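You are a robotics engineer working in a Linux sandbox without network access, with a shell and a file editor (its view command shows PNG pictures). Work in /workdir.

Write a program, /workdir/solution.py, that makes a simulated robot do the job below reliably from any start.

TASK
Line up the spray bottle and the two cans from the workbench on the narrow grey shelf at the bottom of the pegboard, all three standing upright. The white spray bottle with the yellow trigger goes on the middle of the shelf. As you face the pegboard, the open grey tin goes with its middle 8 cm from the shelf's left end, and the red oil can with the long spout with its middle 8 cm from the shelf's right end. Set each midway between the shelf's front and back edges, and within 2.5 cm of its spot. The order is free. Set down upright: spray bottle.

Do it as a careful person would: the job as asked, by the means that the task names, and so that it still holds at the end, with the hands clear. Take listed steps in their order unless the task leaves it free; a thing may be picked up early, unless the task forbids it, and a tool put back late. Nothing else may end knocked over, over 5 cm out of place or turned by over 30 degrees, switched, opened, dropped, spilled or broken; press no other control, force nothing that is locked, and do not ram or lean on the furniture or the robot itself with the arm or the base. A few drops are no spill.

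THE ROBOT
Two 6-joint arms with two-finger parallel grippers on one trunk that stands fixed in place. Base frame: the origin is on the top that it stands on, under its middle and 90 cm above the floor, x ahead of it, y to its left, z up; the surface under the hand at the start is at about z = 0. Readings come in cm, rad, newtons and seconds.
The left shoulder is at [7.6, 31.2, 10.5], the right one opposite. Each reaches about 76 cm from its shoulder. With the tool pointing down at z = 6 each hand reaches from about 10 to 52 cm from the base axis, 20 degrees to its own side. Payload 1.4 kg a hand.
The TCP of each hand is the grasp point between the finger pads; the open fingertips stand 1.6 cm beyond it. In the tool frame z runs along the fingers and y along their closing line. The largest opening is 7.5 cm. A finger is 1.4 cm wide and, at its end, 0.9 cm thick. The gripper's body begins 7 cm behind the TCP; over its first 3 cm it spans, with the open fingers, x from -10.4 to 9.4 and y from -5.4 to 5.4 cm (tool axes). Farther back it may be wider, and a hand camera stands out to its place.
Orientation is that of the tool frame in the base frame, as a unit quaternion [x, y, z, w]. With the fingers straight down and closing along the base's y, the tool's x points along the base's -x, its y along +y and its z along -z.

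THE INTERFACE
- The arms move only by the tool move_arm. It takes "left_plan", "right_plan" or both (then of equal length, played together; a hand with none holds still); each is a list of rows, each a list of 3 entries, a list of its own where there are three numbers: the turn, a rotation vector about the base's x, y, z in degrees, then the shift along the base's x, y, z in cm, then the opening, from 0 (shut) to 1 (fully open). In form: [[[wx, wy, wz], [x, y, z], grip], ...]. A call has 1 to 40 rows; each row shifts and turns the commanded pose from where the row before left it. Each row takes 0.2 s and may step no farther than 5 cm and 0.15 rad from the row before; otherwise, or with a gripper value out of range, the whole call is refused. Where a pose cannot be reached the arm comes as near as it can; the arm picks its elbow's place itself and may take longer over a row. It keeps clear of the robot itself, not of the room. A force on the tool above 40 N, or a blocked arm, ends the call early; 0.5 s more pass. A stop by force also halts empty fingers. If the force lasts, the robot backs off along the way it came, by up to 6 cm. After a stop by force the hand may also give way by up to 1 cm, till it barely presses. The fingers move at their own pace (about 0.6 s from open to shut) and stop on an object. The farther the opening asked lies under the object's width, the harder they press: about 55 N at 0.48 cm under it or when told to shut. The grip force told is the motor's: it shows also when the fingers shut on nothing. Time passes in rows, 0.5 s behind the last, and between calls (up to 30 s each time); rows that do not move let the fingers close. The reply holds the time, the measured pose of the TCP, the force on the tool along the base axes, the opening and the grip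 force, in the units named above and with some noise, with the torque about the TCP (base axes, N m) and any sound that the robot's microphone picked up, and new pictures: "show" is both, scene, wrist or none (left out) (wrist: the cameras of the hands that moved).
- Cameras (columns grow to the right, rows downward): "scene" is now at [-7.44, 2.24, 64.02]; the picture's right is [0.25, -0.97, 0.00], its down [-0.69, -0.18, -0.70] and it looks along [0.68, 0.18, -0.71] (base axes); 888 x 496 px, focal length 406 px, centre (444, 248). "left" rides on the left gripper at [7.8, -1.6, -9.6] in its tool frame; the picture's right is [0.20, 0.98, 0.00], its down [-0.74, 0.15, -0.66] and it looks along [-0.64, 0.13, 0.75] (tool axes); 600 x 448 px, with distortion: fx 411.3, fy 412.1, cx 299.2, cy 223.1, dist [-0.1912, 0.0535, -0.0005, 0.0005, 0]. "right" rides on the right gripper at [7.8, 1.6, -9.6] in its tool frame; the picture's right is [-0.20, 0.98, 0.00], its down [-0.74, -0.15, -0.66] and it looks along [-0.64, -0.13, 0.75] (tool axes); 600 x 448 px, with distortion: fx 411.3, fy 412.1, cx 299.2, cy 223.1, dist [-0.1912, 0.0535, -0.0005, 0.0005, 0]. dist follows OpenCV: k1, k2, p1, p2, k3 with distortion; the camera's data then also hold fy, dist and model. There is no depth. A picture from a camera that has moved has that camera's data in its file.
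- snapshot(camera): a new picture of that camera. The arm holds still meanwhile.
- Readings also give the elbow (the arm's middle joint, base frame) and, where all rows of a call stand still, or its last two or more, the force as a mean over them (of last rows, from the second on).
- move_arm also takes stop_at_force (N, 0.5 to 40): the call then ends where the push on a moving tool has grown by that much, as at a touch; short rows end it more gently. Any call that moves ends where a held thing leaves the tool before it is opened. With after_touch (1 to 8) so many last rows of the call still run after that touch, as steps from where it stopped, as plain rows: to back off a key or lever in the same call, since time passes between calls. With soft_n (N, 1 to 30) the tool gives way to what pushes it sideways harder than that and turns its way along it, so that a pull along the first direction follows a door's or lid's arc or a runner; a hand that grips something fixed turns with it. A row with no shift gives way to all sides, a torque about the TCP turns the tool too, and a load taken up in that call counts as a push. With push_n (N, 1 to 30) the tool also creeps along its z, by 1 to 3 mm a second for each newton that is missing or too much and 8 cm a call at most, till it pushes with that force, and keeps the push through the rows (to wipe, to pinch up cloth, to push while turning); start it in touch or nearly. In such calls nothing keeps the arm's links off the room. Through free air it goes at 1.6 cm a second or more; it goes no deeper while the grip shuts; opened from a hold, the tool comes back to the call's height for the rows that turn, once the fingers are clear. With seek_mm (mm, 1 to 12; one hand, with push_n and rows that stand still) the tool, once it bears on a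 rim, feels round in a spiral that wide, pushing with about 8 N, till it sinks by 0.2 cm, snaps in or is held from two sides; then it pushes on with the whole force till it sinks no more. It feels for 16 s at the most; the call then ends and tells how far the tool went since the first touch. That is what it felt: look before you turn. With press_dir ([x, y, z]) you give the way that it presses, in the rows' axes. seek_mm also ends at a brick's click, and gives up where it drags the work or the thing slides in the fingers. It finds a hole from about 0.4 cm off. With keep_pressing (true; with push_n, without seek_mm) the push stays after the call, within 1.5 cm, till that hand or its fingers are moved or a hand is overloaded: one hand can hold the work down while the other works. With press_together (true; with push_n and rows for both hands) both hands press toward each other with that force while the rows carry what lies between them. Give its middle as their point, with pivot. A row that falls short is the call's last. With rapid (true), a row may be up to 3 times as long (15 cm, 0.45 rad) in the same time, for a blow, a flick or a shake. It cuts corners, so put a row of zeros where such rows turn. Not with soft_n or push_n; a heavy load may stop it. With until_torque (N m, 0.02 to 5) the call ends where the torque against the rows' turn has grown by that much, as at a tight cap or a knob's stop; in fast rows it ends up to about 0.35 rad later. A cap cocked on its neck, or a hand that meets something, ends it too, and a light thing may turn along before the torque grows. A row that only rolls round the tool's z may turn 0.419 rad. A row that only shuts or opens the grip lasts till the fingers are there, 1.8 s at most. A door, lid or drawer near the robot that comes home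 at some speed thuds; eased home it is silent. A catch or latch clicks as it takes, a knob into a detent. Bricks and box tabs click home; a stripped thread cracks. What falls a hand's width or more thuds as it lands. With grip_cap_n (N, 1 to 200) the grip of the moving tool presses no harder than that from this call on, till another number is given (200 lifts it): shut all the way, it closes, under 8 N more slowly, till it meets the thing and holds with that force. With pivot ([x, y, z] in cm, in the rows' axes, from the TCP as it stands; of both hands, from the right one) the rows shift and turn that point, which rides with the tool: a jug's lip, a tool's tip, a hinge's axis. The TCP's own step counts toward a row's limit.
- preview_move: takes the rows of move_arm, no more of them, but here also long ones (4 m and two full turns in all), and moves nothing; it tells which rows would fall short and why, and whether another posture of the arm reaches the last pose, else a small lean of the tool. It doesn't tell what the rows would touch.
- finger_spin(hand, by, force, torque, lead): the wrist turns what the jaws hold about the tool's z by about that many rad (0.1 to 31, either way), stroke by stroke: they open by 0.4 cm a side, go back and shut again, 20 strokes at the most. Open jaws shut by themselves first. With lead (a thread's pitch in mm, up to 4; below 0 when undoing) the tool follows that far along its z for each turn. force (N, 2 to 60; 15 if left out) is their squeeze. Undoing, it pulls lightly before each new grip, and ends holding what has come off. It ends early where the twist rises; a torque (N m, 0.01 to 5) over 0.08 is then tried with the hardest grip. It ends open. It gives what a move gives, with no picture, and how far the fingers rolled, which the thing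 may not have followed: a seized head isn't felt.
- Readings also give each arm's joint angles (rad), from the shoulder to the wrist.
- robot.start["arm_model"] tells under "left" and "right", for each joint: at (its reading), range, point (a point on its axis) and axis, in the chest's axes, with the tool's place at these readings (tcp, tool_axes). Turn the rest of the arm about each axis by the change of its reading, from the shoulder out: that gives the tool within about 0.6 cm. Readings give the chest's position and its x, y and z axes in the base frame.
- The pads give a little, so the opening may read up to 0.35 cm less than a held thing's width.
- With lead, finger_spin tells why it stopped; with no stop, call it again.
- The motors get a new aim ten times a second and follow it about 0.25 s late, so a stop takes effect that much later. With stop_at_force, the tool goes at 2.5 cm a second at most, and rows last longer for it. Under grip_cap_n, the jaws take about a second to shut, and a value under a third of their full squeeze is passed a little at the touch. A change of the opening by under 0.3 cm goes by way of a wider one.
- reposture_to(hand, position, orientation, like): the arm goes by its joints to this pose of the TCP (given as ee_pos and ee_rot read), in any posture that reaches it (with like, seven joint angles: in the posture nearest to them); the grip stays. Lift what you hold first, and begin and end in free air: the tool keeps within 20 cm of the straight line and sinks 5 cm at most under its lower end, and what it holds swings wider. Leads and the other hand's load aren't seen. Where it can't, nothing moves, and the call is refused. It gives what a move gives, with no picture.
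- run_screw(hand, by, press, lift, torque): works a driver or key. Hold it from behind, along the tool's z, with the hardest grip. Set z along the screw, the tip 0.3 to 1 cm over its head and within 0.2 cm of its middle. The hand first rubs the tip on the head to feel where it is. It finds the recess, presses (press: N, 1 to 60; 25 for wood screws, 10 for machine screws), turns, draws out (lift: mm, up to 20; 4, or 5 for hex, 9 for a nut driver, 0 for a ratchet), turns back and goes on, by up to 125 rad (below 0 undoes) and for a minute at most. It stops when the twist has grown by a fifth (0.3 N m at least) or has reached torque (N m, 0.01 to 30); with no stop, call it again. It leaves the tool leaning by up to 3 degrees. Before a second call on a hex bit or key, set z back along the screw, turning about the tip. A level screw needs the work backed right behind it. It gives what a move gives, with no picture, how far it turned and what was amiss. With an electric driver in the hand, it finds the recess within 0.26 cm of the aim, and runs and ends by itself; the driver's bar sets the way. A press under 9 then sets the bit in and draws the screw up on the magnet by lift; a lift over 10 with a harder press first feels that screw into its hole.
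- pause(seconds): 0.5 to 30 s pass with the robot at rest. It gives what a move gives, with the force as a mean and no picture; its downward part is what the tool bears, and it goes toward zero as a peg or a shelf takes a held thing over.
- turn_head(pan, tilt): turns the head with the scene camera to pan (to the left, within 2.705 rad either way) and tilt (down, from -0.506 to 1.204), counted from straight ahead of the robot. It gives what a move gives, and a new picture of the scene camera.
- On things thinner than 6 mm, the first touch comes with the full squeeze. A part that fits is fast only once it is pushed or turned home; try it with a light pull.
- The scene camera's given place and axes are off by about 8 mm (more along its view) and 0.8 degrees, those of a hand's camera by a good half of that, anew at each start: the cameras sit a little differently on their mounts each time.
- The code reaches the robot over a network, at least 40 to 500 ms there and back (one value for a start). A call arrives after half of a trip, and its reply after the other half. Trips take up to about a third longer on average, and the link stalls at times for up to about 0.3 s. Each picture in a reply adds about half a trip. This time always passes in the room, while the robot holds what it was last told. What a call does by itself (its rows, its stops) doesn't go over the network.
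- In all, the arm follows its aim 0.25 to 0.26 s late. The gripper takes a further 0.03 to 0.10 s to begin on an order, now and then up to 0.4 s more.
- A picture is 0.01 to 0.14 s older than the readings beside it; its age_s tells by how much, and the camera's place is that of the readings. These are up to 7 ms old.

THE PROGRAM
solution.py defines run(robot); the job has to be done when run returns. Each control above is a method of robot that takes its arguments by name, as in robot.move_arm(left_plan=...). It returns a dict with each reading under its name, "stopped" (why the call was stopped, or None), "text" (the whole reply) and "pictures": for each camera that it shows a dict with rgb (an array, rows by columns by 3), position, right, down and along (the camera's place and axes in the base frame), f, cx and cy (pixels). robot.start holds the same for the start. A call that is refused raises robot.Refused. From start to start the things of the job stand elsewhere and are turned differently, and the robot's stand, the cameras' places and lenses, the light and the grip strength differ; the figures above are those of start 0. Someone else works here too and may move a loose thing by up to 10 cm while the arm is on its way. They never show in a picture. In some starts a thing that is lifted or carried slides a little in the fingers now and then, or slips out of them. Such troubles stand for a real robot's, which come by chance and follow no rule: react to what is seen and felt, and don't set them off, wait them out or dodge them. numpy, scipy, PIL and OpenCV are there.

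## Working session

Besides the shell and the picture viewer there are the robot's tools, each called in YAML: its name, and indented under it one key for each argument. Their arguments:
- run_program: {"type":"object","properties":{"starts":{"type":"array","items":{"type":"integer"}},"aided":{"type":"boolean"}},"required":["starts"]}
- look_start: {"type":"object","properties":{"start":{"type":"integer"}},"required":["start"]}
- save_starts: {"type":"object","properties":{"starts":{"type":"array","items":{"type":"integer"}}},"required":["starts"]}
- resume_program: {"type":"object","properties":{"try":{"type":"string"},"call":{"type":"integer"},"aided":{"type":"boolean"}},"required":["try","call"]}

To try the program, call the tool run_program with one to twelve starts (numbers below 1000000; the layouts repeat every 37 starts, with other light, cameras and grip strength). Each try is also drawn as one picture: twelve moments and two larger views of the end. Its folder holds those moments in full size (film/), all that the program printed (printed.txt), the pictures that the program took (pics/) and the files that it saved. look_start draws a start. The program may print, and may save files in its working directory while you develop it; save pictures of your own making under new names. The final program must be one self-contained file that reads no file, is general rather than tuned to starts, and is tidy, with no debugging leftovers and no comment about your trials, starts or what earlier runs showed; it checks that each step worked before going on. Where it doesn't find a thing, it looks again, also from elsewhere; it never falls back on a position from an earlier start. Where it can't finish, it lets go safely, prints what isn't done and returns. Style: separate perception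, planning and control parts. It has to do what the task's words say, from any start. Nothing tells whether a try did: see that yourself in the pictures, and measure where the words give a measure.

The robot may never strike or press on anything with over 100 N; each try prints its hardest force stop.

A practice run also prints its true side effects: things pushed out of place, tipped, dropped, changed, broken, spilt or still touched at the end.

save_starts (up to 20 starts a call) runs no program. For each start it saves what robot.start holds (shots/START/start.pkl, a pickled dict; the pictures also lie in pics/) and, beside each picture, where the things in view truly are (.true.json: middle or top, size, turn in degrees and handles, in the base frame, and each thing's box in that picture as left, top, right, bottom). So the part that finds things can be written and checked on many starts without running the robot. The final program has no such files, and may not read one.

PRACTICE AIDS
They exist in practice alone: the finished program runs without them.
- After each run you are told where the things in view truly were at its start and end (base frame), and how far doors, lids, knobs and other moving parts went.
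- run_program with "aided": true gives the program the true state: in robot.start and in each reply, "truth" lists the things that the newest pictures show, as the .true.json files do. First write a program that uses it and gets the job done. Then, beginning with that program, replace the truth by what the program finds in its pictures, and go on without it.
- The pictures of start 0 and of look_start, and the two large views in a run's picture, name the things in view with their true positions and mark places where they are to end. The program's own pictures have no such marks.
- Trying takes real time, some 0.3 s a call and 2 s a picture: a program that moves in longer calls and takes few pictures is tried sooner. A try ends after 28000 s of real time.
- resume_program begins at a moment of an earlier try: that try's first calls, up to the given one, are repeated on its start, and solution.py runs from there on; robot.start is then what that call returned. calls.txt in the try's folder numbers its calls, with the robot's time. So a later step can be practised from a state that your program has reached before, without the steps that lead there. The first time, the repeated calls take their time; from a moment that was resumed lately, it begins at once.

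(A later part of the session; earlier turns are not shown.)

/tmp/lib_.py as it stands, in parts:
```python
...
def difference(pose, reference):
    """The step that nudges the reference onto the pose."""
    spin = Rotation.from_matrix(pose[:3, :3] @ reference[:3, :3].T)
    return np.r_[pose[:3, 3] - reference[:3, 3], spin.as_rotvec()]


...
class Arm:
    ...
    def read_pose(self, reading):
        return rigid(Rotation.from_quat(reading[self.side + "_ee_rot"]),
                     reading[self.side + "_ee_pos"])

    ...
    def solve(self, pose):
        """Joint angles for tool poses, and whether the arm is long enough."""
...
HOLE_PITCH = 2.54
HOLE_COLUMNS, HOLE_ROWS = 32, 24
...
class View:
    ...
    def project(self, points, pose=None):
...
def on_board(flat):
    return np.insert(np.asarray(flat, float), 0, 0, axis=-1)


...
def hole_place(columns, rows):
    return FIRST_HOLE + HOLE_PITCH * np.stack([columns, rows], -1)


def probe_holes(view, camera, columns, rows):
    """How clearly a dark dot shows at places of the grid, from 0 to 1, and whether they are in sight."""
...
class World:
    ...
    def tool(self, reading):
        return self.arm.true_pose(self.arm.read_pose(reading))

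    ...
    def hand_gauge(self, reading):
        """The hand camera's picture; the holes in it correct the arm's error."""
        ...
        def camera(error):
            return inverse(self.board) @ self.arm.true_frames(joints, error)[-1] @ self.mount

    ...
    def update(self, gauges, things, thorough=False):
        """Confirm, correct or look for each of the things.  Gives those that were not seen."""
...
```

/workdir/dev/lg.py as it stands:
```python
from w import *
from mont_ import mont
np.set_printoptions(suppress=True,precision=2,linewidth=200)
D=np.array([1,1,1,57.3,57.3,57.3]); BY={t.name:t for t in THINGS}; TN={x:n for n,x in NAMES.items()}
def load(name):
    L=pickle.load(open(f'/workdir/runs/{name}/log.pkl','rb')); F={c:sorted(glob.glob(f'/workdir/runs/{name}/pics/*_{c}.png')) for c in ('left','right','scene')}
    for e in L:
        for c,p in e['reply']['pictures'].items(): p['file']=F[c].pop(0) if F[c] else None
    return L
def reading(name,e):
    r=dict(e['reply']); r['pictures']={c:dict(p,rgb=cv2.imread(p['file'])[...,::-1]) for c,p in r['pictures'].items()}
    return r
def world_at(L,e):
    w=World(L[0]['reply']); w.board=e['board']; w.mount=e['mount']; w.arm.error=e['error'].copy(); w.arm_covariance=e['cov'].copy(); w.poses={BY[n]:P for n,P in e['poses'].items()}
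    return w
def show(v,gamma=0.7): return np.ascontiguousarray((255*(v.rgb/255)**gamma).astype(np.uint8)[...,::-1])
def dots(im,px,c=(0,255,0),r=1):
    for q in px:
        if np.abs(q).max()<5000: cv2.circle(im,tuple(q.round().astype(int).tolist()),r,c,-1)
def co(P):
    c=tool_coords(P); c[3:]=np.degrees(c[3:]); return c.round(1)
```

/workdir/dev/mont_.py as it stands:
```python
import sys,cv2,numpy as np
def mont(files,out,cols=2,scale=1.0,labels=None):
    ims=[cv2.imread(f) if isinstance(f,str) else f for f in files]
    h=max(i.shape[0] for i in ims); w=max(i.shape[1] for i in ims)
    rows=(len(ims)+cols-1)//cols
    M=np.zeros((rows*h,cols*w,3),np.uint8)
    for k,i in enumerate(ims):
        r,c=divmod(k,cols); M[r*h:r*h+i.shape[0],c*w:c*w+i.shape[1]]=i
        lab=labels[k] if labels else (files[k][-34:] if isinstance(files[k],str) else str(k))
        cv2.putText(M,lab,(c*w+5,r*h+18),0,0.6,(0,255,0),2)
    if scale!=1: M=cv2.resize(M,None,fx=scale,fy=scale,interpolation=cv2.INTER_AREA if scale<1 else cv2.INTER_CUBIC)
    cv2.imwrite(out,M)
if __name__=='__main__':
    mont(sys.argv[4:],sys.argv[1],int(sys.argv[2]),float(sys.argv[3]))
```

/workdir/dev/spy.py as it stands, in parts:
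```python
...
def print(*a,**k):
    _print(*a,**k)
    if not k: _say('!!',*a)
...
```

```bash
cd /workdir; cat parts/30_plan.py
```

```text
# =============================================================================
# Planning
# =============================================================================

APPROACH = 6.0          # straight way of the hand to and from a thing
DRAG_HEIGHT = 0.3       # a thing that lies is lifted no more, so that the bench bears its foot
AMPLE = 4.5             # clearance beyond which more is worth nothing
TIGHT, LEAST_GAP = 0.8, 0.4     # clearances that are a last resort, and that rule a pose out
LEAST_BITE = 1.2        # a thing that could slide less far before it falls is gripped anew
JOINT_SLACK = 0.09
BODY_MARGIN = 1.2       # the robot keeps its hand this much farther from itself than from touching
COST_LIMITS = 130, 170, 450     # what a way may cost, by the most moves that were thought of
LOOKOUTS = [(26, 45, 33, 8, 42), (22, 0, 45, 42, 0)]
METRIC = np.array([1, 1, 1, 18, 18, 18.0])          # cm of way that each tool coordinate is worth
JOINT_METRIC = np.array([35, 40, 35, 25, 22, 18.0])  # the same for each joint
ROUTE_STEP = 1.2

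# A hold is a way to grip a thing: tool poses in the thing's frame with their costs, the width that
# is gripped, the hand's opening on the bench and on the shelf, and the added cost of a high lift.
Hold = namedtuple("Hold", "thing grasps costs width wide narrow risk")
Transfer = namedtuple("Transfer", "cost thing hold grasp target")


def under_pads(points):
    """Which points, given in the tool frame, lie between the fingers' inner faces."""
    x, z = points[..., 0], points[..., 2]
    return (z < 1.6) & (z > -6.2) & (x < 0.9) & (x > 0.8 * (z - 1.6) - 0.2)


def room_around(thing, tools, spheres):
    """Least gap between a thing and a set of the hand's spheres, at tool poses in the thing's frame."""
    return (thing.gap(apply(tools, spheres[:, :3])) - spheres[:, 3]).min(-1)


def secure(thing, grip):
    """Whether a thing would still lie between the pads if it slid down a little."""
    points = apply(inverse(shift(LEAST_BITE * UP) @ grip), thing.points)
    return (under_pads(points) & (np.abs(points[:, 1]) < 1.7)).any()


def sound_hold(thing, wide, narrow, widest, candidates, risk=0.0):
    """Of rows of cost and tool coordinates, those that fit round the thing and close on it evenly.

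    Each is also tried with the hand rolled over, which serves for a thing that lies.
    """
    candidates = np.array(candidates)
    poses = np.concatenate([tool_pose(candidates[:, 1:]) @ turn(2, roll) for roll in (0, np.pi)])
    room = room_around(thing, poses, np.vstack([PALM, HAND_CAMERA]))
    fits = (room > 0.7) & (room_around(thing, poses, finger_spheres(wide)) > 0.35)
    kept = []
    for pose, cost in zip(poses[fits], (np.tile(candidates[:, 0], 2) + 6 * np.maximum(0, 2 - room))[fits]):
        points = apply(inverse(pose), thing.points)
        across = points[under_pads(points) & (np.abs(points[:, 1]) < wide / 2), 1]
        if len(across) and np.ptp(across) < widest and abs(across.max() + across.min()) < 0.6:
            kept.append((pose, cost, np.ptp(across)))
    grasps, costs, widths = map(np.array, zip(*kept))
    return Hold(thing, grasps, costs, widths.max(), wide, narrow, risk)


def tin_holds():
    """The wall is pinched from above the rim, the deeper the better."""
    candidates = []
    for course, side, depth, pitch in itertools.product(
            deg(np.arange(0, 360, 15)), (-1, 1), (0.7, 1.2, 1.7), deg([24, 27, 30, 33, 36, 39, 42, 45, 60])):
        # The pads cross the rim this far ahead of the TCP and behind it; the wall is held midway.
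        ahead = 1.55 * np.cos(pitch) + 0.5 * np.sin(pitch)
        behind = (depth + 0.8 / np.cos(pitch)) / np.tan(pitch)
        place = apply(turn(2, course), np.array([(behind - ahead) / 2, 4.0 * side, TIN.height - depth]))[0]
        candidates.append([20 * max(0, deg(45) - pitch) + 7 * (1.7 - depth), *place, course, 0, pitch])
    return [sound_hold(TIN, 4.2, 3.2, 1.3, candidates)]


def bottle_holds():
    """The neck is held under the collar, which bars a slide, or else the head; the trigger stays free."""
    def neck(cost, height, courses, pitches):
        return [[cost + 0.2 * abs(pitch + 10) + 10 * abs(np.sin(2 * course)), -0.7 * np.cos(course),
                 -0.7 * np.sin(course), height, course, 0, deg(pitch)]
                for course, pitch in itertools.product(deg(courses), pitches)]

    lengthwise = neck(0, 14.2, [-8, 0, 8, 160, 180, 200], (-20, -15, -10, -7, -4, 0, 10))
    crosswise = neck(50, 14.3, [-120, -105, -90, -75, -60, 60, 75, 90, 105, 120, 180], range(-30, 35, 5))
    head = [[cost + 10 * (z - 20.2) + 0.1 * abs(pitch - 15), x, 0, z, course, 0, deg(pitch)]
            for (cost, x), z, course, pitch in itertools.product(
                ((20, -0.8), (24, 0.4)), (20.2, 21.0), (0, np.pi), (-10, 0, 10, 20, 30, 45, 52, 60))]
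    return [sound_hold(BOTTLE, FULL_OPENING, 6.0, 3.0, lengthwise),
            sound_hold(BOTTLE, FULL_OPENING, 6.0, 3.0, head, risk=150),
            sound_hold(BOTTLE, 4.4, 4.4, 3.4, crosswise, risk=np.inf)]


def oil_can_holds():
    """The straight part of the spout is pinched."""
    return [sound_hold(OIL_CAN, 6.5, 3.2, 0.9, [
        [2 * (z - 9.5) + 0.1 * abs(pitch - 20), 0, 0, z, course, 0, deg(pitch)]
        for course, z, pitch in itertools.product(
            deg(np.arange(0, 360, 15)), (9.5, 10.5, 11.5), (5, 10, 15, 20, 30, 45))])]


HOLDS = {TIN: tin_holds(), BOTTLE: bottle_holds(), OIL_CAN: oil_can_holds()}


def segment_distance(points, a, b):
    along, offset = (b - a)[..., None, :], points - a[..., None, :]
    share = np.clip(np.einsum("...k,...k", offset, along) / (along ** 2).sum(-1), 0, 1)
    offset = offset - share[..., None] * along
    return np.sqrt(np.einsum("...k,...k", offset, offset))


class Space:
    """The room that the arm has, with one thing left out as the one it handles.

    The hand keeps above the floor, which is the bench unless it is raised.
    """

    def __init__(self, world, opening, handled=None, floor=0.0):
        self.arm, self.opening, self.handled, self.floor = world.arm, opening, handled, floor
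        self.to_board = inverse(world.board)
        self.things = [(thing, inverse(pose)) for thing, pose in world.poses.items()
                       if thing is not handled]
        idle = apply(self.to_board, world.idle_spheres[:, :3])
        radii = world.idle_spheres[:, 3:]
        self.obstacles = np.vstack([FITTINGS, np.c_[(idle - radii).min(0), (idle + radii).max(0)].ravel()])
        self.solids = np.vstack([SUPPORTS, self.obstacles])

    def surroundings(self, centres, radii, boxes):
        gaps = box_distance(apply(self.to_board, centres), boxes, np.max(radii) + AMPLE + 1)
        gaps = np.minimum(gaps, segment_distance(centres, *HEAD_POST) - POST_RADIUS)
        for thing, frame in self.things:
            gaps = np.minimum(gaps, thing.gap(apply(frame, centres)))
        return (gaps - radii).min(-1)

    def own_body(self, centres, radii, upper_arm):
        foot = segment_distance(centres, self.arm.foot, self.arm.foot + self.arm.links[0, 2] * UP)
        upper = segment_distance(centres, upper_arm[:, 0], upper_arm[:, -2:].mean(1))
        return (np.minimum(foot - FOOT_RADIUS, upper - UPPER_ARM[:, 3].max()) - radii).min(-1)

    def clearance(self, tools, loads=None, resting=False):
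        """Least gap at each tool pose, with the handled thing at the poses in loads."""
        joints, slack = self.arm.joints_for(tools)
        gaps = np.full(len(tools), -10.0)
        able = slack > -0.02
        if not able.any():
            return gaps
        centres, radii = self.arm.spheres(joints[able], self.opening)
        upper_arm, hand = centres[:, :len(UPPER_ARM)], len(UPPER_ARM) + len(FOREARM) + len(WRIST)
        lowest = centres[..., 2] - radii
        least = [self.surroundings(centres, radii, self.solids),
                 self.own_body(centres[:, hand:], radii[hand:] + BODY_MARGIN, upper_arm),
                 segment_distance(apply(tools[able], GUARDED), self.arm.foot,
                                  self.arm.foot + GUARD_HEIGHT * UP).min(-1) - GUARD_RADIUS,
                 1.5 * lowest.min(-1), 1.5 * (lowest[:, hand:].min(-1) - self.floor), 0.5 + 30 * slack[able]]
        if loads is not None:
            points = apply(loads[able], self.handled.outline)
            least += [self.surroundings(points, 0.1, self.obstacles if resting else self.solids),
                      self.own_body(points, 0.1, upper_arm)]
            least += [] if resting else [points[..., 2].min(-1)]
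        gaps[able] = np.min(least, axis=0)
        return gaps

    def exposure(self, loads):
        """How far the handled thing is carried near the bench's end, beyond it, or over other things."""
        middles = apply(loads, self.handled.middle)[:, 0]
        total = np.clip(apply(self.to_board, middles)[:, 1] - (BENCH_LEFT_END - 8), 0, 8)
        for _, frame in self.things:
            if not on_shelf(inverse(frame)):
                total += np.clip(10 - np.linalg.norm(apply(frame, middles)[:, :2], axis=1), 0, 5)
        return total


def opening_at(hold, rest):
    """How far the hand is open beside a thing; there is less room on the shelf."""
    return hold.narrow if on_shelf(rest) else hold.wide


def raised(world, rests):
    """Where a thing is carried just above its resting pose: over the lip, or low under the shelf."""
    cramped = (inverse(world.board) @ rests)[..., 0, 3] > -SHELF_DEPTH - 5
    lift = np.where(on_shelf(rests), LIP_TOP - SHELF_TOP + 2.2, np.where(cramped, 0.9, 2.5))
    return shift(np.where(standing(rests), lift, DRAG_HEIGHT)[..., None] * UP) @ rests


def hovering(world, rest):
    """Where a thing is aimed for the last time before it is lowered."""
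    lift = LIP_TOP - SHELF_TOP + 0.7 if on_shelf(rest) else 0.9 if standing(rest) else DRAG_HEIGHT
    return shift(lift * UP) @ rest


def standing_off(world, rest):
    """Where the free carrying of a thing begins or ends; at the shelf that is in front of the lip."""
    return shift(-SHELF_DEPTH * on_shelf(rest) * world.board[:3, 0]) @ raised(world, rest)


def crowding(gap):
    return (AMPLE / np.clip(gap, 0.1, AMPLE)) ** 2


def best_entries(space, rests, tools):
    """The poses from which the open hand best comes straight to the tool poses, and their costs."""
    entries = np.stack([tools @ shift(-APPROACH * UP), shift(0.8 * APPROACH * UP) @ tools])
    hand, costs = space.arm.hand_spheres(space.opening), []
    for entry, surcharge in zip(entries, (0, 6)):
        gap = space.clearance(entry)
        left = gap > LEAST_GAP
        way = inverse(rests[left]) @ np.linspace(tools[left], entry[left], 5)
        cost = np.where(left, 0.5 * crowding(gap) + surcharge, np.inf)
        cost[left] += 300 * np.maximum(0, 0.3 - room_around(space.handled, way, hand).min(0))
        costs.append(cost)
    return entries[np.argmin(costs, axis=0), np.arange(len(tools))], np.min(costs, axis=0)


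def access_cost(world, hold, rests, grasps, there=False):
    """Cost of taking or leaving a thing at each resting pose with each grasp.

    The thing needs room of its own only if it is not there already.
    """
    thing = hold.thing
    space = Space(world, opening_at(hold, rests[0]), thing)
    shape = len(rests), len(grasps)
    depths = apply(space.to_board @ rests, thing.outline)[..., 0].max(-1)
    in_board = on_shelf(rests) & (depths > 0.3) & (not there)
    rests, grasps = np.repeat(rests, shape[1], axis=0), np.tile(grasps, (shape[0], 1, 1))
    tools, lifted = rests @ grasps, raised(world, rests)
    joints, slack = world.arm.joints_for(np.stack([tools, lifted @ grasps]))
    slack = slack.min(0)
    rolled_over = np.maximum(0, tools[:, 2, 0]) ** 2 + tools[:, 2, 1] ** 2
    cost = 30 * np.maximum(0, 0.2 - slack) + 5 * (joints[0, :, 4:] ** 2).sum(-1) + 100 * rolled_over
    for tried in world.vain_grasps:
        cost += 20 * ((distance(tools, tried) < 2) & (lean(inverse(tried) @ tools) < deg(12)))
    gap = np.where(np.repeat(~in_board, shape[1]) & (slack > JOINT_SLACK), AMPLE, 0.0)
    left = gap > LEAST_GAP
    gap[left] = space.clearance(tools[left])
    left = gap > LEAST_GAP
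    loads = None if there else lifted[left]
    gap[left] = np.minimum(gap[left], space.clearance((lifted @ grasps)[left], loads, resting=True))
    left = gap > LEAST_GAP
    cost[left] += crowding(gap[left]) + 120 * (gap[left] < TIGHT)
    cost[left] += best_entries(space, rests[left], tools[left])[1]
    return np.where(left, cost, np.inf).reshape(shape)


def shelf_spot(world, thing):
    return world.board @ shift([0.1 - SHELF_DEPTH / 2, thing.spot, SHELF_TOP])


def spot_under(pose):
    """The place on the shelf or the bench under a pose, as a choice of one spot."""
    return surface_under(pose[None])


def bench_spots(world):
    """Places on the open bench, at a handy distance from the arm."""
    x, y = np.meshgrid(np.arange(-28, -13, 3.5), np.arange(-36, BENCH_LEFT_END - 6, 4))
    spots = surface_under(world.board @ shift(np.c_[x.ravel(), y.ravel(), 0 * x.ravel()]))
    out = distance(spots, shift(world.arm.foot))
    return spots[(out > 28) & (out < 46)]


def turned(spots, stance, step):
    """The stance at each of the spots, turned every way."""
    return (spots[:, None] @ turn(2, deg(np.arange(0, 360, step))) @ stance).reshape(-1, 4, 4)


class Targets:
    """Poses in which a thing may be left, each with the cost of the rest of its way."""

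    def __init__(self, world, thing, poses, costs):
        best = np.argsort(costs)[:min(np.isfinite(costs).sum(), 300)]
        self.world, self.thing, self.poses, self.costs = world, thing, poses[best], costs[best]
        self.holds = [hold._replace(costs=hold.costs + hold.risk) for hold in HOLDS[thing]
                      if np.isfinite(hold.risk)] if on_shelf(poses[0]) else HOLDS[thing]

    def leaving(self, hold, grasps):
        """For each grasp, the best target and its cost."""
        count = max(48, 12000 // len(grasps))
        costs = access_cost(self.world, hold, self.poses[:count], grasps) + self.costs[:count, None]
        return self.poses[np.argmin(costs, axis=0)], costs.min(0)

    def best_transfer(self, pose):
        transfers = []
        for hold in self.holds:
            take = access_cost(self.world, hold, pose[None], hold.grasps, there=True)[0] + hold.costs
            usable = np.isfinite(take)
            if usable.any() and len(self.poses):
                targets, costs = self.leaving(hold, hold.grasps[usable])
                transfers += [Transfer(cost, self.thing, hold, grasp, target) for cost, grasp, target
                              in zip(take[usable] + costs, hold.grasps[usable], targets)]
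        return min(transfers, key=lambda transfer: transfer.cost, default=None)

    def onward_costs(self, poses):
        """The cost of the way from each of the poses to the best target."""
        totals = [np.full(len(poses), np.inf)]
        for hold in self.holds if len(self.poses) else []:
            leave = self.leaving(hold, hold.grasps)[1] + hold.costs
            best = np.argsort(leave)[:40]
            totals.append((access_cost(self.world, hold, poses, hold.grasps[best]) + leave[best]).min(1))
        return np.min(totals, axis=0)


def transfers(world, thing):
    """The best next move of a thing on its way to the shelf: straight there, then with ever more stopovers.

    At a stopover it stands on the bench, or still lies there, but turned a handier way.
    """
    pose = world.poses[thing]
    goals = turned(shelf_spot(world, thing)[None], np.eye(4), 7.5)
    targets = Targets(world, thing, goals, np.zeros(len(goals)))
    yield targets.best_transfer(pose) if standing(pose) else None
    below = shift(apply(pose, thing.middle)[0] * [1, 1, 0])
    spots = bench_spots(world)
    spots = spots[np.argsort(distance(spots, below))[:24]]
    lying = thing.lying[np.argmax(thing.lying[:, 2, :3] @ pose[2, :3])]
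    for stance in (np.eye(4), np.eye(4) if standing(pose) else lying):
        stops = turned(spots, stance, 30)
        detours = 0.3 * distance(stops, pose) + 3 * Space(world, 0, thing).exposure(stops)
        targets = Targets(world, thing, stops, targets.onward_costs(stops) + detours)
        yield targets.best_transfer(pose)


def choose_transfer(world, things):
    """The best next move of any of the things; stopovers are thought of only where they are needed."""
    options = []
    for limit, *more in zip(COST_LIMITS, *(transfers(world, thing) for thing in things)):
        options += filter(None, more)
        if any(option.cost < limit for option in options):
            return min(options, key=lambda option: option.cost)
    return None


def plan_rest(world, hold, grip, spots, stance, wanted):
    """How best to set down a thing at one of the spots, in a stance and with the tool near a wanted pose.

    The grip is the tool's pose in the thing's frame.  Where the wrist cannot
    hold the thing level, it comes down with a slight tilt.
    """
    tilts = deg(np.arange(-12, 13, 3))
    ahead = turn(2, -tool_coords(stance @ grip)[3]) @ shift(-stance[:3, 3]) @ stance
    stances = hold.thing.lowered(turn(1, tilts) @ ahead)
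    rests = np.concatenate([turned(spots, tilted, 5) for tilted in stances])
    tools = rests @ grip
    swerves = np.abs(wrap(tool_coords(tools)[:, 3] - tool_coords(wanted)[3]))
    costs = (access_cost(world, hold, rests, grip[None])[:, 0] + distance(tools, wanted)
             + 40 * swerves + 100 * np.abs(tilts).repeat(len(rests) // len(tilts)))
    return rests[np.argmin(costs)] if np.isfinite(costs.min()) else None


def plan_delivery(world, transfer, grip):
    """Where to set down a held thing: at its target if the grip allows that, else on the bench.

    Gives the resting pose and the stance that it comes near to, or None.
    """
    thing, target, pose = transfer.thing, transfer.target, world.poses[transfer.thing]
    wanted, spots = target @ transfer.grasp, bench_spots(world)
    if pose[2, 3] < 4:
        spots = np.concatenate([spots, spot_under(pose)])
    choices = [(spots, stance, pose @ grip if on_shelf(target) else wanted)
               for stance in (np.eye(4), world.settled(thing, pose))]
    risky = on_shelf(target) and pose[2, 3] < SHELF_TOP and not secure(thing, grip)
    choices.insert(len(choices) if risky else 0, (spot_under(target), target, wanted))
    for spots, stance, wanted in choices:
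        rest = plan_rest(world, transfer.hold, grip, spots, stance, wanted)
        if rest is not None:
            return rest, stance
    return None, None


def in_place(world, thing):
    if thing not in world.poses:
        return False
    pose = world.poses[thing]
    return distance(pose, shelf_spot(world, thing)) < 1.7 and lean(pose) < deg(5)


def look_poses(world):
    """Poses beside the things, from which the hand camera sees the board's lower left corner."""
    corner = apply(world.board, on_board(hole_place(HOLE_COLUMNS, 0)))[0]
    coords = []
    for out, swing, z, squint, pitch in LOOKOUTS:
        place = world.arm.foot + [out * np.cos(deg(swing)), out * np.sin(deg(swing)), z]
        x, y, _ = corner - place
        coords.append([*place, np.arctan2(y, x) - deg(squint), 0, deg(pitch)])
    return tool_pose(coords)


def plan_rise(space, start, floor):
    """Tool poses on a way straight up till the hand is above a floor; None if it is barred."""
    across, hand = unit(np.cross(start[:3, 3] - space.arm.foot, UP)), space.arm.hand_spheres(space.opening)
    way = [start]
    while (apply(way[-1], hand[:, :3])[:, 2] - hand[:, 3]).min() < floor + 2:
        # The wrist tips no more than its limit asks for.
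        steps = np.array([nudge(way[-1], np.r_[1.5 * UP, tip * across]) for tip in deg(np.arange(15))])
        way.append(steps[np.argmax(np.minimum(space.arm.joints_for(steps)[1], 0.1))])
    gaps = space.clearance(np.array(way))
    return way if gaps.min() > min(1.0, gaps[0] - 0.5) else None


def line(a, b):
    return np.linspace(a, b, int(np.linalg.norm(b - a) / ROUTE_STEP) + 2)


def cheapest_path(ends, samples, count, weights):
    """The best way between two points through some of the samples.  An edge is checked once it is wanted."""
    weight = weights(samples)
    good = np.flatnonzero(np.isfinite(weight))[:count]
    nodes, weight = np.vstack([ends, samples[good]]), np.r_[weights(ends), weight[good]]
    length = np.linalg.norm(nodes[:, None] - nodes, axis=-1)
    near = length <= np.sort(length, axis=1)[:, min(24, len(nodes) - 1), None]
    near[0, 1] = True
    a, b = np.nonzero(np.triu(near | near.T, 1))
    cost = length[a, b] * np.minimum(weight[a], weight[b]) + 1.0
    edge = {pair: k for k, pair in enumerate(zip(a, b))}
    checked = set()
    for _ in range(150):
        total, previous = dijkstra(csr_matrix((cost, (a, b)), length.shape), False, 1, True)
        if not np.isfinite(total[0]):
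            return None
        path = [0]
        while path[-1] != 1:
            path.append(previous[path[-1]])
        fresh = {edge[min(pair), max(pair)] for pair in zip(path, path[1:])} - checked
        if not fresh:
            return nodes[path]
        lines = [line(nodes[a[k]], nodes[b[k]]) for k in fresh]
        for k, values in zip(fresh, np.split(weights(np.vstack(lines)), np.cumsum(list(map(len, lines))))):
            cost[k] = (length[a[k], b[k]] + 1e-6) * values.mean() + 1.0
        checked |= fresh
    return None


def find_path(ends, freedom, weights):
    """A way of little weight between two points, which strays from the line only in the free coordinates."""
    rng = np.random.default_rng(0)

    def scatter(path, count, spreads):
        share = np.clip(rng.uniform(-0.2, 1.2, count), 0, 1) * (len(path) - 1)
        base = np.stack([np.interp(share, np.arange(len(path)), column) for column in path.T], -1)
        return base + rng.choice(spreads, (count, 1)) * rng.normal(size=base.shape) * freedom

    if weights(np.linspace(*ends, 60)).mean() < 1.3:
        return ends
    for count in (250, 600):
        path = cheapest_path(ends, scatter(ends, 6 * count, (2.0, 5.0, 9.0, 14.0)), count, weights)
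        if path is not None:
            nearby = np.vstack([path[1:-1], scatter(path, 150, (0.0, 1.0, 2.5))])
            smoother = cheapest_path(ends, nearby, 80, weights)
            return path if smoother is None else smoother
    return None


def dragging(thing, tools, load):
    """The tool poses, lowered so that the load stays down on the bench for as long as it leans far."""
    lowest = apply(tools @ load, thing.points[::8])[..., 2].min(-1)
    height = np.maximum(DRAG_HEIGHT, lowest * ramp(lean(tools @ load), deg(45), deg(20)))
    return shift((height - lowest)[:, None] * UP) @ tools


def plan_route(space, start, goal, load=None):
    """Tool poses on a roomy way between two poses; load is the held thing in the tool frame.

    The way is sought in tool coordinates, which keep a load level, and failing that in joint angles.
    """
    arm, ends = space.arm, np.stack([start, goal])
    drags = load is not None and not standing(start @ load)

    def gaps(tools):
        return space.clearance(tools, None if load is None else tools @ load, resting=drags)

    least = min(1.2, gaps(ends).min() - 0.3)

    def weights(tools):
        gap = gaps(tools)
        weight = crowding(np.maximum(gap, 1.0)) * (1 + 2 * np.maximum(0, 1 - gap))
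        if load is not None:
            weight = weight + space.exposure(tools @ load)
        return np.where(gap > least, weight, np.inf)

    def by_way_of(coords, metric, freedom, poses_at):
        def tools(points):
            poses = poses_at(points / metric)
            return dragging(space.handled, poses, load) if drags else poses

        path = find_path(coords * metric, freedom, lambda points: weights(tools(points)))
        if path is None:
            return []
        return list(tools(np.vstack([line(a, b)[1:] for a, b in zip(path, path[1:])])))

    return (by_way_of(tool_coords(ends), METRIC, [1, 1, 1, 1, 0, load is None or drags], tool_pose)
            or by_way_of(arm.joints_for(ends)[0], JOINT_METRIC, 1, lambda q: arm.true_frames(q)[-1]))
```

```bash
cd /workdir/dev; cat w.py ex.sh sm.py; ls /workdir/runs; df -h /workdir | tail -1; ./ex.sh 031_start141 160 175
```

```text
import pickle,sys,time,json,glob
import numpy as np
src=''.join(open(f).read() for f in sorted(glob.glob('/workdir/parts/[123]*.py')))
import os
with open('/tmp/lib_%d'%os.getpid(),'w') as _f: _f.write(src)
os.replace('/tmp/lib_%d'%os.getpid(),'/tmp/lib_.py'); sys.path.insert(0,'/tmp'); sys.dont_write_bytecode=True
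from lib_ import *
import lib_
NAMES={'nut tin':TIN,'degreaser spray bottle':BOTTLE,'oil can':OIL_CAN}
def truth(i):
    T={}
    for c in ['left','right','scene']:
        for t in json.load(open(f'/workdir/shots/{i}/pics/000_{c}.true.json'))['things']: T[t['name']]=t
    if 'pegboard shelf' not in T:
        s=T['bench scale']['centre']; T['pegboard shelf']={'top':[s[0]+5.4,s[1]+67,25.8]}
    return T
def true_pose(th,t):
    P=shift([t['centre'][0],t['centre'][1],t['foot_top_z'][0]])@turn(2,deg(t['yaw']))
    return P@shift([0.8,0,0]) if th is BOTTLE else P
def start(i): return pickle.load(open(f'/workdir/shots/{i}/start.pkl','rb'))
class W: pass
def true_world(i):
    s=start(i); T=truth(i); w=W(); w.vain_grasps=[]; w.arm=Arm(s,'left'); r=Arm(s,'right')
    c,rad=r.spheres(r.read_joints(s),7.5); w.idle_spheres=np.c_[c,rad]
    t=T['pegboard shelf']['top']; w.board=shift([t[0]+5,t[1],0])
    w.poses={th:true_pose(th,T[n]) for n,th in NAMES.items()}
    return w,s
#!/bin/sh
# ex.sh RUN FROM TO : compact excerpt
awk -v a=$2 -v b=$3 '/^[0-9]+ t/{n=$1} n>=a&&n<=b' /workdir/runs/$1/log.txt | grep -v "hand_gauge\|fit_resting\|search" | sed 's/survey/sv/;s/travel/tr/;s/deliver/dl/;s/lead \[[^]]*\]//;s/  */ /g;s/ [0-9.]*s$//;s/sight_held/H/' | awk '/rows 1 (both|wrist|scene)/{printf "%s ",$1; next} /rows 3 \[/&&!/stopped/{next} {print}' | cut -c1-150
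"""compact summary of runs"""
import sys,re,glob
from lg import *
for d in sorted(glob.glob(f'/workdir/runs/{sys.argv[1]}_start*'),key=lambda d:int(d.split('start')[1])):
    name=d.split('/')[-1]; txt=open(d+'/log.txt').read(); L=load(name); T=L[-1]['truth']; out=[]
    if 'pegboard shelf' in T:
        sh=np.array(T['pegboard shelf']['top'])
        for th in THINGS:
            t=T[TN[th]]; out.append('%s %s%s'%(th.name[:3],(np.array(t['centre'])-sh-[0,th.spot,th.height/2]).round(1)+0,' TILT %d'%t['tilt'] if t['tilt']>1 else ''))
    print('#',name,'t%.0f'%L[-1]['reply']['t'],'n',len(L),*out)
    n=0; seq=[]
    for l in txt.split('\n'):
        m=re.match(r'(\d+) t',l)
        if m: n=int(m[1])
        if l.startswith('=='): 
            v=re.findall(r'\[(.*?)\]',l); a=v[0].split(); b=v[1].split(); seq.append('%d:%s z%.0f p%.0f%s'%(n,l[12:15],float(a[2]),float(a[5]),'' if float(b[2])>26 else ' STG'))
        if l.startswith('!!'): seq.append('[%d %s]'%(n,l[3:].replace('Looking again: the ','')[:42]))
        if m and re.search('sound|heard|out of reach',l): seq.append('<%d %s>'%(n,l[l.index('F ['):][14:60]))
        if 'Traceback' in l: seq.append(txt[-300:])
    print('   ',*seq)
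003_start0
004_start3
005_start0
006_start1
006_start2
006_start4
006_start5
006_start6
006_start7
006_start8
006_start9
007_start13
007_start5
008_start13
009_start13
010_start0
010_start10
010_start14
010_start16
010_start22
010_start3
010_start34
010_start7
011_start0
012_start0
013_start12
013_start14
013_start28
013_start3
013_start34
013_start6
014_start0
014_start13
015_start1
015_start11
015_start15
015_start17
015_start18
015_start19
015_start2
015_start20
015_start21
015_start4
015_start8
015_start9
016_start15
016_start21
016_start23
016_start24
016_start25
016_start26
016_start27
016_start29
016_start30
016_start31
016_start32
016_start9
017_start32
018_start0
018_start17
019_start1
019_start10
019_start12
019_start19
019_start4
019_start8
020_start1
020_start10
020_start12
020_start19
020_start27
020_start8
021_start22
021_start28
021_start29
021_start32
021_start33
021_start35
021_start36
021_start5
022_start1
022_start11
022_start12
022_start29
022_start32
022_start5
023_start14
023_start15
023_start19
023_start3
023_start32
023_start34
023_start5
023_start6
024_start1
024_start12
024_start20
024_start27
024_start7
025_start10
025_start18
025_start2
025_start23
026_start111
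026_start112
026_start113
026_start114
026_start115
026_start116
026_start117
026_start118
026_start119
026_start120
026_start121
026_start122
027_start111
027_start123
027_start124
027_start125
027_start126
027_start127
027_start128
027_start129
027_start130
027_start131
028_start130
028_start132
028_start133
028_start134
028_start135
028_start136
028_start137
028_start138
028_start139
028_start140
029_start133
030_start124
031_start141
031_start142
031_start143
031_start144
031_start145
031_start146
031_start147
031_start148
031_start149
031_start150
031_start151
031_start152
/dev/vda        252G  3.7G   78G   5% /
160 161 t417 advance/pick/tr rows 8 [23.9 20.5 30.1 1.9 -0. 7.2] w 7.45 F [ 0. -1. 0.] 
162 163 t421 advance/pick/tr rows 8 [ 21.4 15.4 25.2 -13.5 -0.5 -4.5] w 7.45 F [1. 1. 2.] 
164 165 t426 advance/pick/tr rows 9 [ 20.6 8.8 20.1 -28.6 -0.6 -2.4] w 7.45 F [-1. -2. 1.] 
166 167 t430 advance/pick/tr rows 7 [ 24.5 3.8 13.9 -29.5 -0.5 -3.7] w 7.45 F [-1. 2. 0.] 
168  sight spr q0.15 s0.53 err [ 0.83 0.17 -0.11] tilt 0.1/0 yaw 0 true [30.7, 0.7, 11.2]
!! Looking again: the hand camera does not show the spray bottle.
169 t436 advance/sv/rise rows 21 [ 24.8 1.8 35.5 -29.7 -1.6 -3.9] w 7.45 F [-2. 1. -1.] 
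170 t439 advance/sv/tr rows 8 [ 24.8 11.1 35.7 -16.5 -2.4 4.5] w 7.45 F [ 0. 2. -2.] 
171 172 t443 advance/sv/tr rows 8 [24.8 20.4 35.2 -2.9 -1.8 13.8] w 7.45 F [ 1. -0. -2.] 
173 174 t447 advance/sv/tr rows 8 [24.8 29.7 34.5 10.5 -1.8 22.7] w 7.45 F [ 1. 1. -3.] 
175 
```

```bash
cd /workdir/dev; cat > hj.py <<'EOF'
"""hole-count audit over logged hand pictures"""
from lg import *
import lib_
rec=[]
_ev=lib_.edge_evidence
last={}
def ev(view,camera,offsets):
    r=_ev(view,camera,offsets); last['ev']=r; last['off']=offsets; last['cam']=camera; return r
lib_.edge_evidence=ev
_reg=lib_.register
def reg(view,camera,doubt):
    last.clear(); r=_reg(view,camera,doubt); last['doubt']=np.array(doubt); last['exp']=camera; last['r']=r; return r
lib_.register=reg
for d in sorted(sum((glob.glob(f'/workdir/runs/{p}') for p in sys.argv[1:]),[])):
    name=d.split('/')[-1]; L=load(name); lastj=None
    for e in L:
        if 'left' not in e['reply']['pictures'] or e.get('mount') is None or e.get('board') is None: continue
        if e['reply']['pictures']['left']['file'] is None: continue
        w=world_at(L,e); w.last_joints=lastj
        if e['tag']=='advance/survey/look' or e['tag'].endswith('survey/look'): pass
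        r=dict(e['reply']); r['pictures']={'left':dict(r['pictures']['left'],rgb=cv2.imread(r['pictures']['left']['file'])[...,::-1])}
        w.hand_gauge(r); lastj=w.last_joints
        if last.get('r') is None or last['r'][2]<30: continue
        step=last['cam'][1:3,3]-last['exp'][1:3,3]; off=last['off']; dev=step+HOLE_PITCH*off
        sur=0.5*((dev/last['doubt'])**2).sum(1); a=np.argmin(sur); b=np.argmax(last['ev']-sur)
        o=np.argsort(-last['ev'])[0]
        rec.append((name,e['n'],e['tag'],last['doubt'],dev[a],dev[b],last['ev'][b]-last['ev'][a],sur[b]-sur[a],last['r'][2],last['ev'][o]-last['ev'][a]))
        if a!=b: print(name,e['n'],e['tag'][-30:],'doubt',last['doubt'],'near',dev[a],'chosen',dev[b],'ev %.1f sur %.1f'%(rec[-1][6],rec[-1][7]),'holes',last['r'][2],flush=True)
pickle.dump(rec,open('/tmp/hj.pkl','wb')); print(len(rec))
EOF
OMP_NUM_THREADS=1 PYTHONPATH=.:$PYTHONPATH timeout 560 python hj.py '031_*' '028_*' 2>&1 | cut -c1-200 | head -80
```

```text
028_start130 7 advance/survey/look doubt [1.86 0.91] near [ 1.13 -0.27] chosen [-1.41 -0.27] ev 23.4 sur 0.1 holes 84
031_start141 168 advance/pick/watch/look doubt [0.62 0.57] near [ 0.07 -0.02] chosen [-2.47 -0.02] ev 10.8 sur 8.0 holes 112
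031_start141 205 advance/pick doubt [0.45 0.45] near [0.13 0.09] chosen [-2.41  0.09] ev 24.2 sur 14.0 holes 58
031_start141 242 advance/pick/watch/look doubt [0.59 0.56] near [0.48 0.32] chosen [-2.06  0.32] ev 9.7 sur 5.8 holes 125
031_start141 276 advance/pick/watch/look doubt [0.54 0.6 ] near [0.61 0.52] chosen [-1.93  0.52] ev 11.1 sur 5.7 holes 76
031_start141 313 advance/pick doubt [0.45 0.45] near [0.21 0.13] chosen [-2.33  0.13] ev 22.8 sur 13.1 holes 58
031_start141 347 advance/pick/watch/look doubt [0.59 0.56] near [0.58 0.3 ] chosen [-1.96  0.3 ] ev 8.4 sur 5.1 holes 94
031_start141 381 advance/pick/watch/look doubt [0.54 0.6 ] near [0.64 0.52] chosen [-1.9   0.52] ev 16.8 sur 5.5 holes 69
031_start141 415 advance/pick/watch/look doubt [0.54 0.6 ] near [0.57 0.5 ] chosen [-1.97  0.5 ] ev 25.2 sur 6.0 holes 71
031_start141 447 advance/pick/watch/look doubt [0.6  0.56] near [0.87 0.4 ] chosen [-1.67  0.4 ] ev 5.1 sur 2.8 holes 102
031_start141 554 ance/deliver/travel/watch/look doubt [0.65 0.88] near [0.16 0.14] chosen [-2.38  0.14] ev 16.1 sur 6.7 holes 32
031_start141 556 ance/deliver/travel/watch/look doubt [0.47 0.55] near [-1.02 -0.42] chosen [ 1.52 -0.42] ev 14.4 sur 2.9 holes 37
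031_start142 7 advance/survey/look doubt [1.8 0.9] near [-0.86  0.08] chosen [1.68 0.08] ev 17.7 sur 0.3 holes 98
031_start145 9 advance/survey/look doubt [1.8  0.91] near [-1.2   0.04] chosen [1.34 0.04] ev 17.9 sur 0.1 holes 113
031_start147 7 advance/survey/look doubt [1.8  0.92] near [-0.99  0.39] chosen [1.55 0.39] ev 20.3 sur 0.2 holes 82
031_start147 23 advance/pick doubt [0.49 0.45] near [-1.16  1.25] chosen [1.38 1.25] ev 18.5 sur 1.2 holes 195
031_start149 7 advance/survey/look doubt [1.8 0.9] near [ 1.26 -0.2 ] chosen [-1.28 -0.2 ] ev 21.6 sur 0.0 holes 82
031_start152 7 advance/survey/look doubt [1.84 0.9 ] near [ 0.27 -0.38] chosen [-2.27 -0.38] ev 21.6 sur 0.8 holes 88
1487
```

```bash
cd /workdir/dev; cat > hj2.py <<'EOF'
from lg import *
import lib_
last={}
_ev=lib_.edge_evidence
def ev(view,camera,offsets):
    r=_ev(view,camera,offsets); last.update(ev=r,off=offsets,cam=camera.copy(),view=view); return r
lib_.edge_evidence=ev
ims=[]
for name,n in [a.split(':') for a in sys.argv[1:]]:
    L=load(name); e=L[int(n)]; w=world_at(L,e); w.last_joints=w.arm.solve(w.arm.read_pose(L[int(n)-2]['reply']))[0]
    w.hand_gauge(reading(name,e)); v=last['view']; im=cv2.resize(show(v),None,fx=1.5,fy=1.5)
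    c,r=np.mgrid[-2:HOLE_COLUMNS+2,-2:HOLE_ROWS+2]; d,seen=probe_holes(v,last['cam'],c,r); px=v.project(on_board(hole_place(c,r)),last['cam'])*1.5
    inside=(c>=0)&(c<HOLE_COLUMNS)&(r>=0)&(r<HOLE_ROWS)
    for m,col in (((d>.4)&inside,(0,200,0)),((d<=.4)&inside,(0,0,255)),((d>.4)&~inside,(255,0,0)),((d<=.4)&~inside,(0,255,255))):
        for q in px[m&seen]: cv2.circle(im,tuple(q.round().astype(int).tolist()),6,col,1)
    ims.append(im); print(name,n,[(tuple(o.tolist()),round(x-last['ev'].max(),1)) for o,x in zip(last['off'],last['ev']) if abs(o).max()<=1])
cv2.imwrite('/tmp/a.png',np.hstack(ims))
EOF
OMP_NUM_THREADS=1 PYTHONPATH=.:$PYTHONPATH python hj2.py 031_start141:168 031_start147:23; ./ex.sh 031_start147 5 30; grep -n "hand_gauge" /workdir/runs/031_start147/log.txt | head -12
```

```text
031_start141 168 [((-1, -1), np.float32(-16.8)), ((-1, 0), np.float32(0.0)), ((-1, 1), np.float32(-14.2)), ((0, -1), np.float32(-27.6)), ((0, 0), np.float32(-10.8)), ((0, 1), np.float32(-26.8)), ((1, -1), np.float32(-51.7)), ((1, 0), np.float32(-33.7)), ((1, 1), np.float32(-48.5))]
031_start147 23 [((-1, -1), np.float32(-109.7)), ((-1, 0), np.float32(-63.7)), ((-1, 1), np.float32(-28.7)), ((0, -1), np.float32(-119.8)), ((0, 0), np.float32(-73.7)), ((0, 1), np.float32(-38.8)), ((1, -1), np.float32(-124.6)), ((1, 0), np.float32(-78.5)), ((1, 1), np.float32(-43.6))]
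5 t10 advance/sv/tr rows 6 [24.2 48.4 33. 35.2 0.2 42.3] w 7.47 F [-0. -1. -3.] 
6 7 == transfer spray bottle cost 17 [31.4 15.5 14.2 0.4 0. -0. ] -> [46.3 31.9 40. 0.3 0. -0. ]
8 t20 advance/pick rows 2 [21.5 49.8 34.5 34.1 2.9 37.2] w 7.47 F [ 0. -2. -0.] 
9 t22 advance/pick/tr rows 8 [23.9 40.9 30.8 24.5 2.2 27.3] w 7.47 F [0. 0. 2.] 
10 11 t26 advance/pick/tr rows 8 [27.3 33.2 27.3 15.8 1.6 23.3] w 7.47 F [0. 0. 2.] 
12 13 t30 advance/pick/tr rows 8 [25.6 26.6 21.2 15.8 0.5 10.8] w 7.47 F [-1. -1. 2.] 
14 15 t34 advance/pick/tr rows 8 [22. 20.5 15.8 5.3 -0.1 11.3] w 7.47 F [1. 1. 1.] 
16 17 t38 advance/pick/tr rows 8 [25.3 15.6 13.9 0.7 0.2 0.6] w 7.47 F [ 1. -2. 1.] 
18  sight spr q0.80 s0.60 err [-0.1 -0.16 -0.03] tilt 0.0/0 yaw 0 true [31.9, 15.6, 11.2]
19 t42 advance/pick rows 8 [25.1 15.2 14.3 0.1 -0.7 -0.1] w 7.47 F [ 1. 1. -2.] 
22 t47 advance/pick rows 7 [27.9 15.4 14.1 0.7 0.5 -0.1] w 7.47 F [-1. -1. -3.] 
23  sight spr q0.68 s0.36 err [ 0.07 -0.14 -0.06] tilt 0.0/0 yaw 0 true [31.9, 15.6, 11.2]
24 t50 advance/pick rows 7 [28.1 15.3 14.2 0.3 -0. -0.2] w 7.47 F [ 0. -1. -0.] 
25  sight spr q0.75 s0.34 err [ 0.01 -0.13 -0.06] tilt 0.0/0 yaw 0 true [31.9, 15.6, 11.2]
26 t53 advance/pick rows 7 [30.9 15.5 13.9 0.7 0.5 0.1] w 7.47 F [-1. 1. 1.] 
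28  sight spr q0.55 s0.45 err [ 0.1 -0.16 -0.07] tilt 0.0/0 yaw -0 true [31.9, 15.6, 11.2]
29 t57 advance/pick rows 2 [31. 15.4 14.2 -0. -0.3 0.3] w 2.83 F [-1. 1. -0.] 
30  H spr q0.52 s0.28 err [ 0.08 -0.15 -0.08] tilt 0.2/0 yaw -0 true [31.9, 15.6, 11.2] ng1 grip [-0.1 0. 0. -0.4 0.5 0.1]
8:      hand_gauge holes 82 doubt [0.1 0.1 0.1 0.1 0.2 0.2] 0.7s
16:      hand_gauge holes 165 doubt [0.1 0.1 0.1 0.1 0.1 0.1] 0.3s
19:      hand_gauge holes 187 doubt [0.1 0.1 0.1 0.1 0.1 0.1] 0.6s
22:      hand_gauge holes 248 doubt [0.1 0.1 0.1 0.1 0.1 0.1] 0.1s
26:      hand_gauge holes 244 doubt [0.1 0.1 0.1 0.1 0.1 0.1] 0.7s
30:      hand_gauge holes 202 doubt [0.1 0.1 0.1 0.1 0.1 0.1] 0.4s
37:      hand_gauge holes 195 doubt [0.  0.1 0.1 0.1 0.1 0.1] 0.3s
41:      hand_gauge holes 178 doubt [0.  0.1 0.1 0.1 0.1 0.1] 0.2s
46:      hand_gauge holes 130 doubt [0.  0.1 0.1 0.1 0.1 0.1] 0.2s
50:      hand_gauge holes 111 doubt [0.  0.  0.1 0.1 0.1 0.1] 0.2s
54:      hand_gauge holes 126 doubt [0.  0.1 0.1 0.1 0.1 0.1] 0.5s
58:      hand_gauge holes 178 doubt [0.1 0.1 0.1 0.1 0.1 0.1] 0.7s
```

View /tmp/a.png

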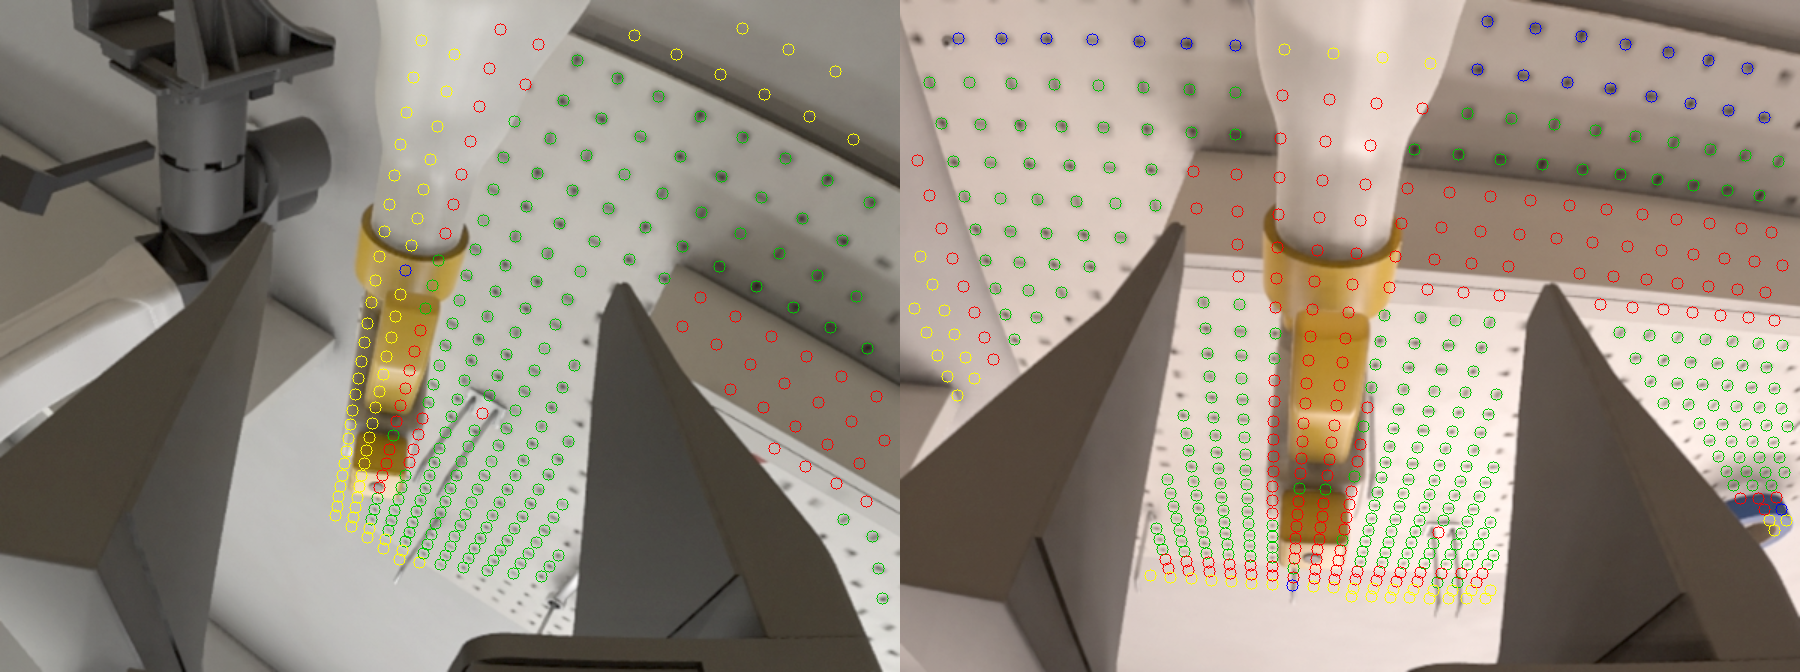

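```bash
cd /workdir/dev; cat > /tmp/t.py <<'EOF'
from lg import *
import lib_
name='031_start147'; L=load(name)
_ls=lib_.least_squares
def ls(f,x,**k):
    r=_ls(f,x,**k); print('  fit',(r.x*D).round(2),'n',len(r.fun)//2-3,'rms',r.fun[:-6].std().round(2)); return r
lib_.least_squares=ls
for n in (18,23,25):
    e=L[n]; w=world_at(L,e); w.last_joints=w.arm.solve(w.arm.read_pose(L[n-2]['reply']))[0]
    a=w.tool(e['reply']); w.hand_gauge(reading(name,e)); print(n,'jump',difference(w.tool(e['reply']),a)*D,'run',difference(world_at(L,L[n+1]).tool(e['reply']),a)*D)
EOF
OMP_NUM_THREADS=1 PYTHONPATH=.:$PYTHONPATH python /tmp/t.py
```

```text
  fit [-0.04 -6.07  6.49 -6.89  2.05  0.61] n 106 rms 0.81
  fit [-0.17 -6.13  6.4  -6.9   2.1   0.61] n 202 rms 0.65
  fit [-0.17 -6.13  6.4  -6.9   2.1   0.61] n 202 rms 0.65
18 jump [-0.01 -0.17 -1.77 -6.83  1.79  0.61] run [-0.01 -0.17 -1.77 -6.83  1.79  0.61]
  fit [ 0.6   3.9  -3.79  5.49 -2.42  0.28] n 56 rms 0.59
  fit [ 0.61  3.92 -3.83  5.49 -2.45  0.23] n 195 rms 0.55
  fit [ 0.61  3.92 -3.83  5.49 -2.45  0.23] n 195 rms 0.55
23 jump [ 0.27  0.65  1.66  5.4  -2.06  0.26] run [ 0.27  0.66  1.69  5.43 -2.11  0.26]
  fit [ 0.14  0.06  0.09 -0.13 -0.11  0.07] n 62 rms 0.57
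  fit [-0.01  0.02 -0.02 -0.14 -0.06  0.03] n 178 rms 0.59
  fit [-0.01  0.02 -0.02 -0.14 -0.06  0.03] n 178 rms 0.59
25 jump [-0.01  0.03 -0.02 -0.14 -0.04  0.03] run [-0.01  0.03 -0.02 -0.14 -0.04  0.03]
```

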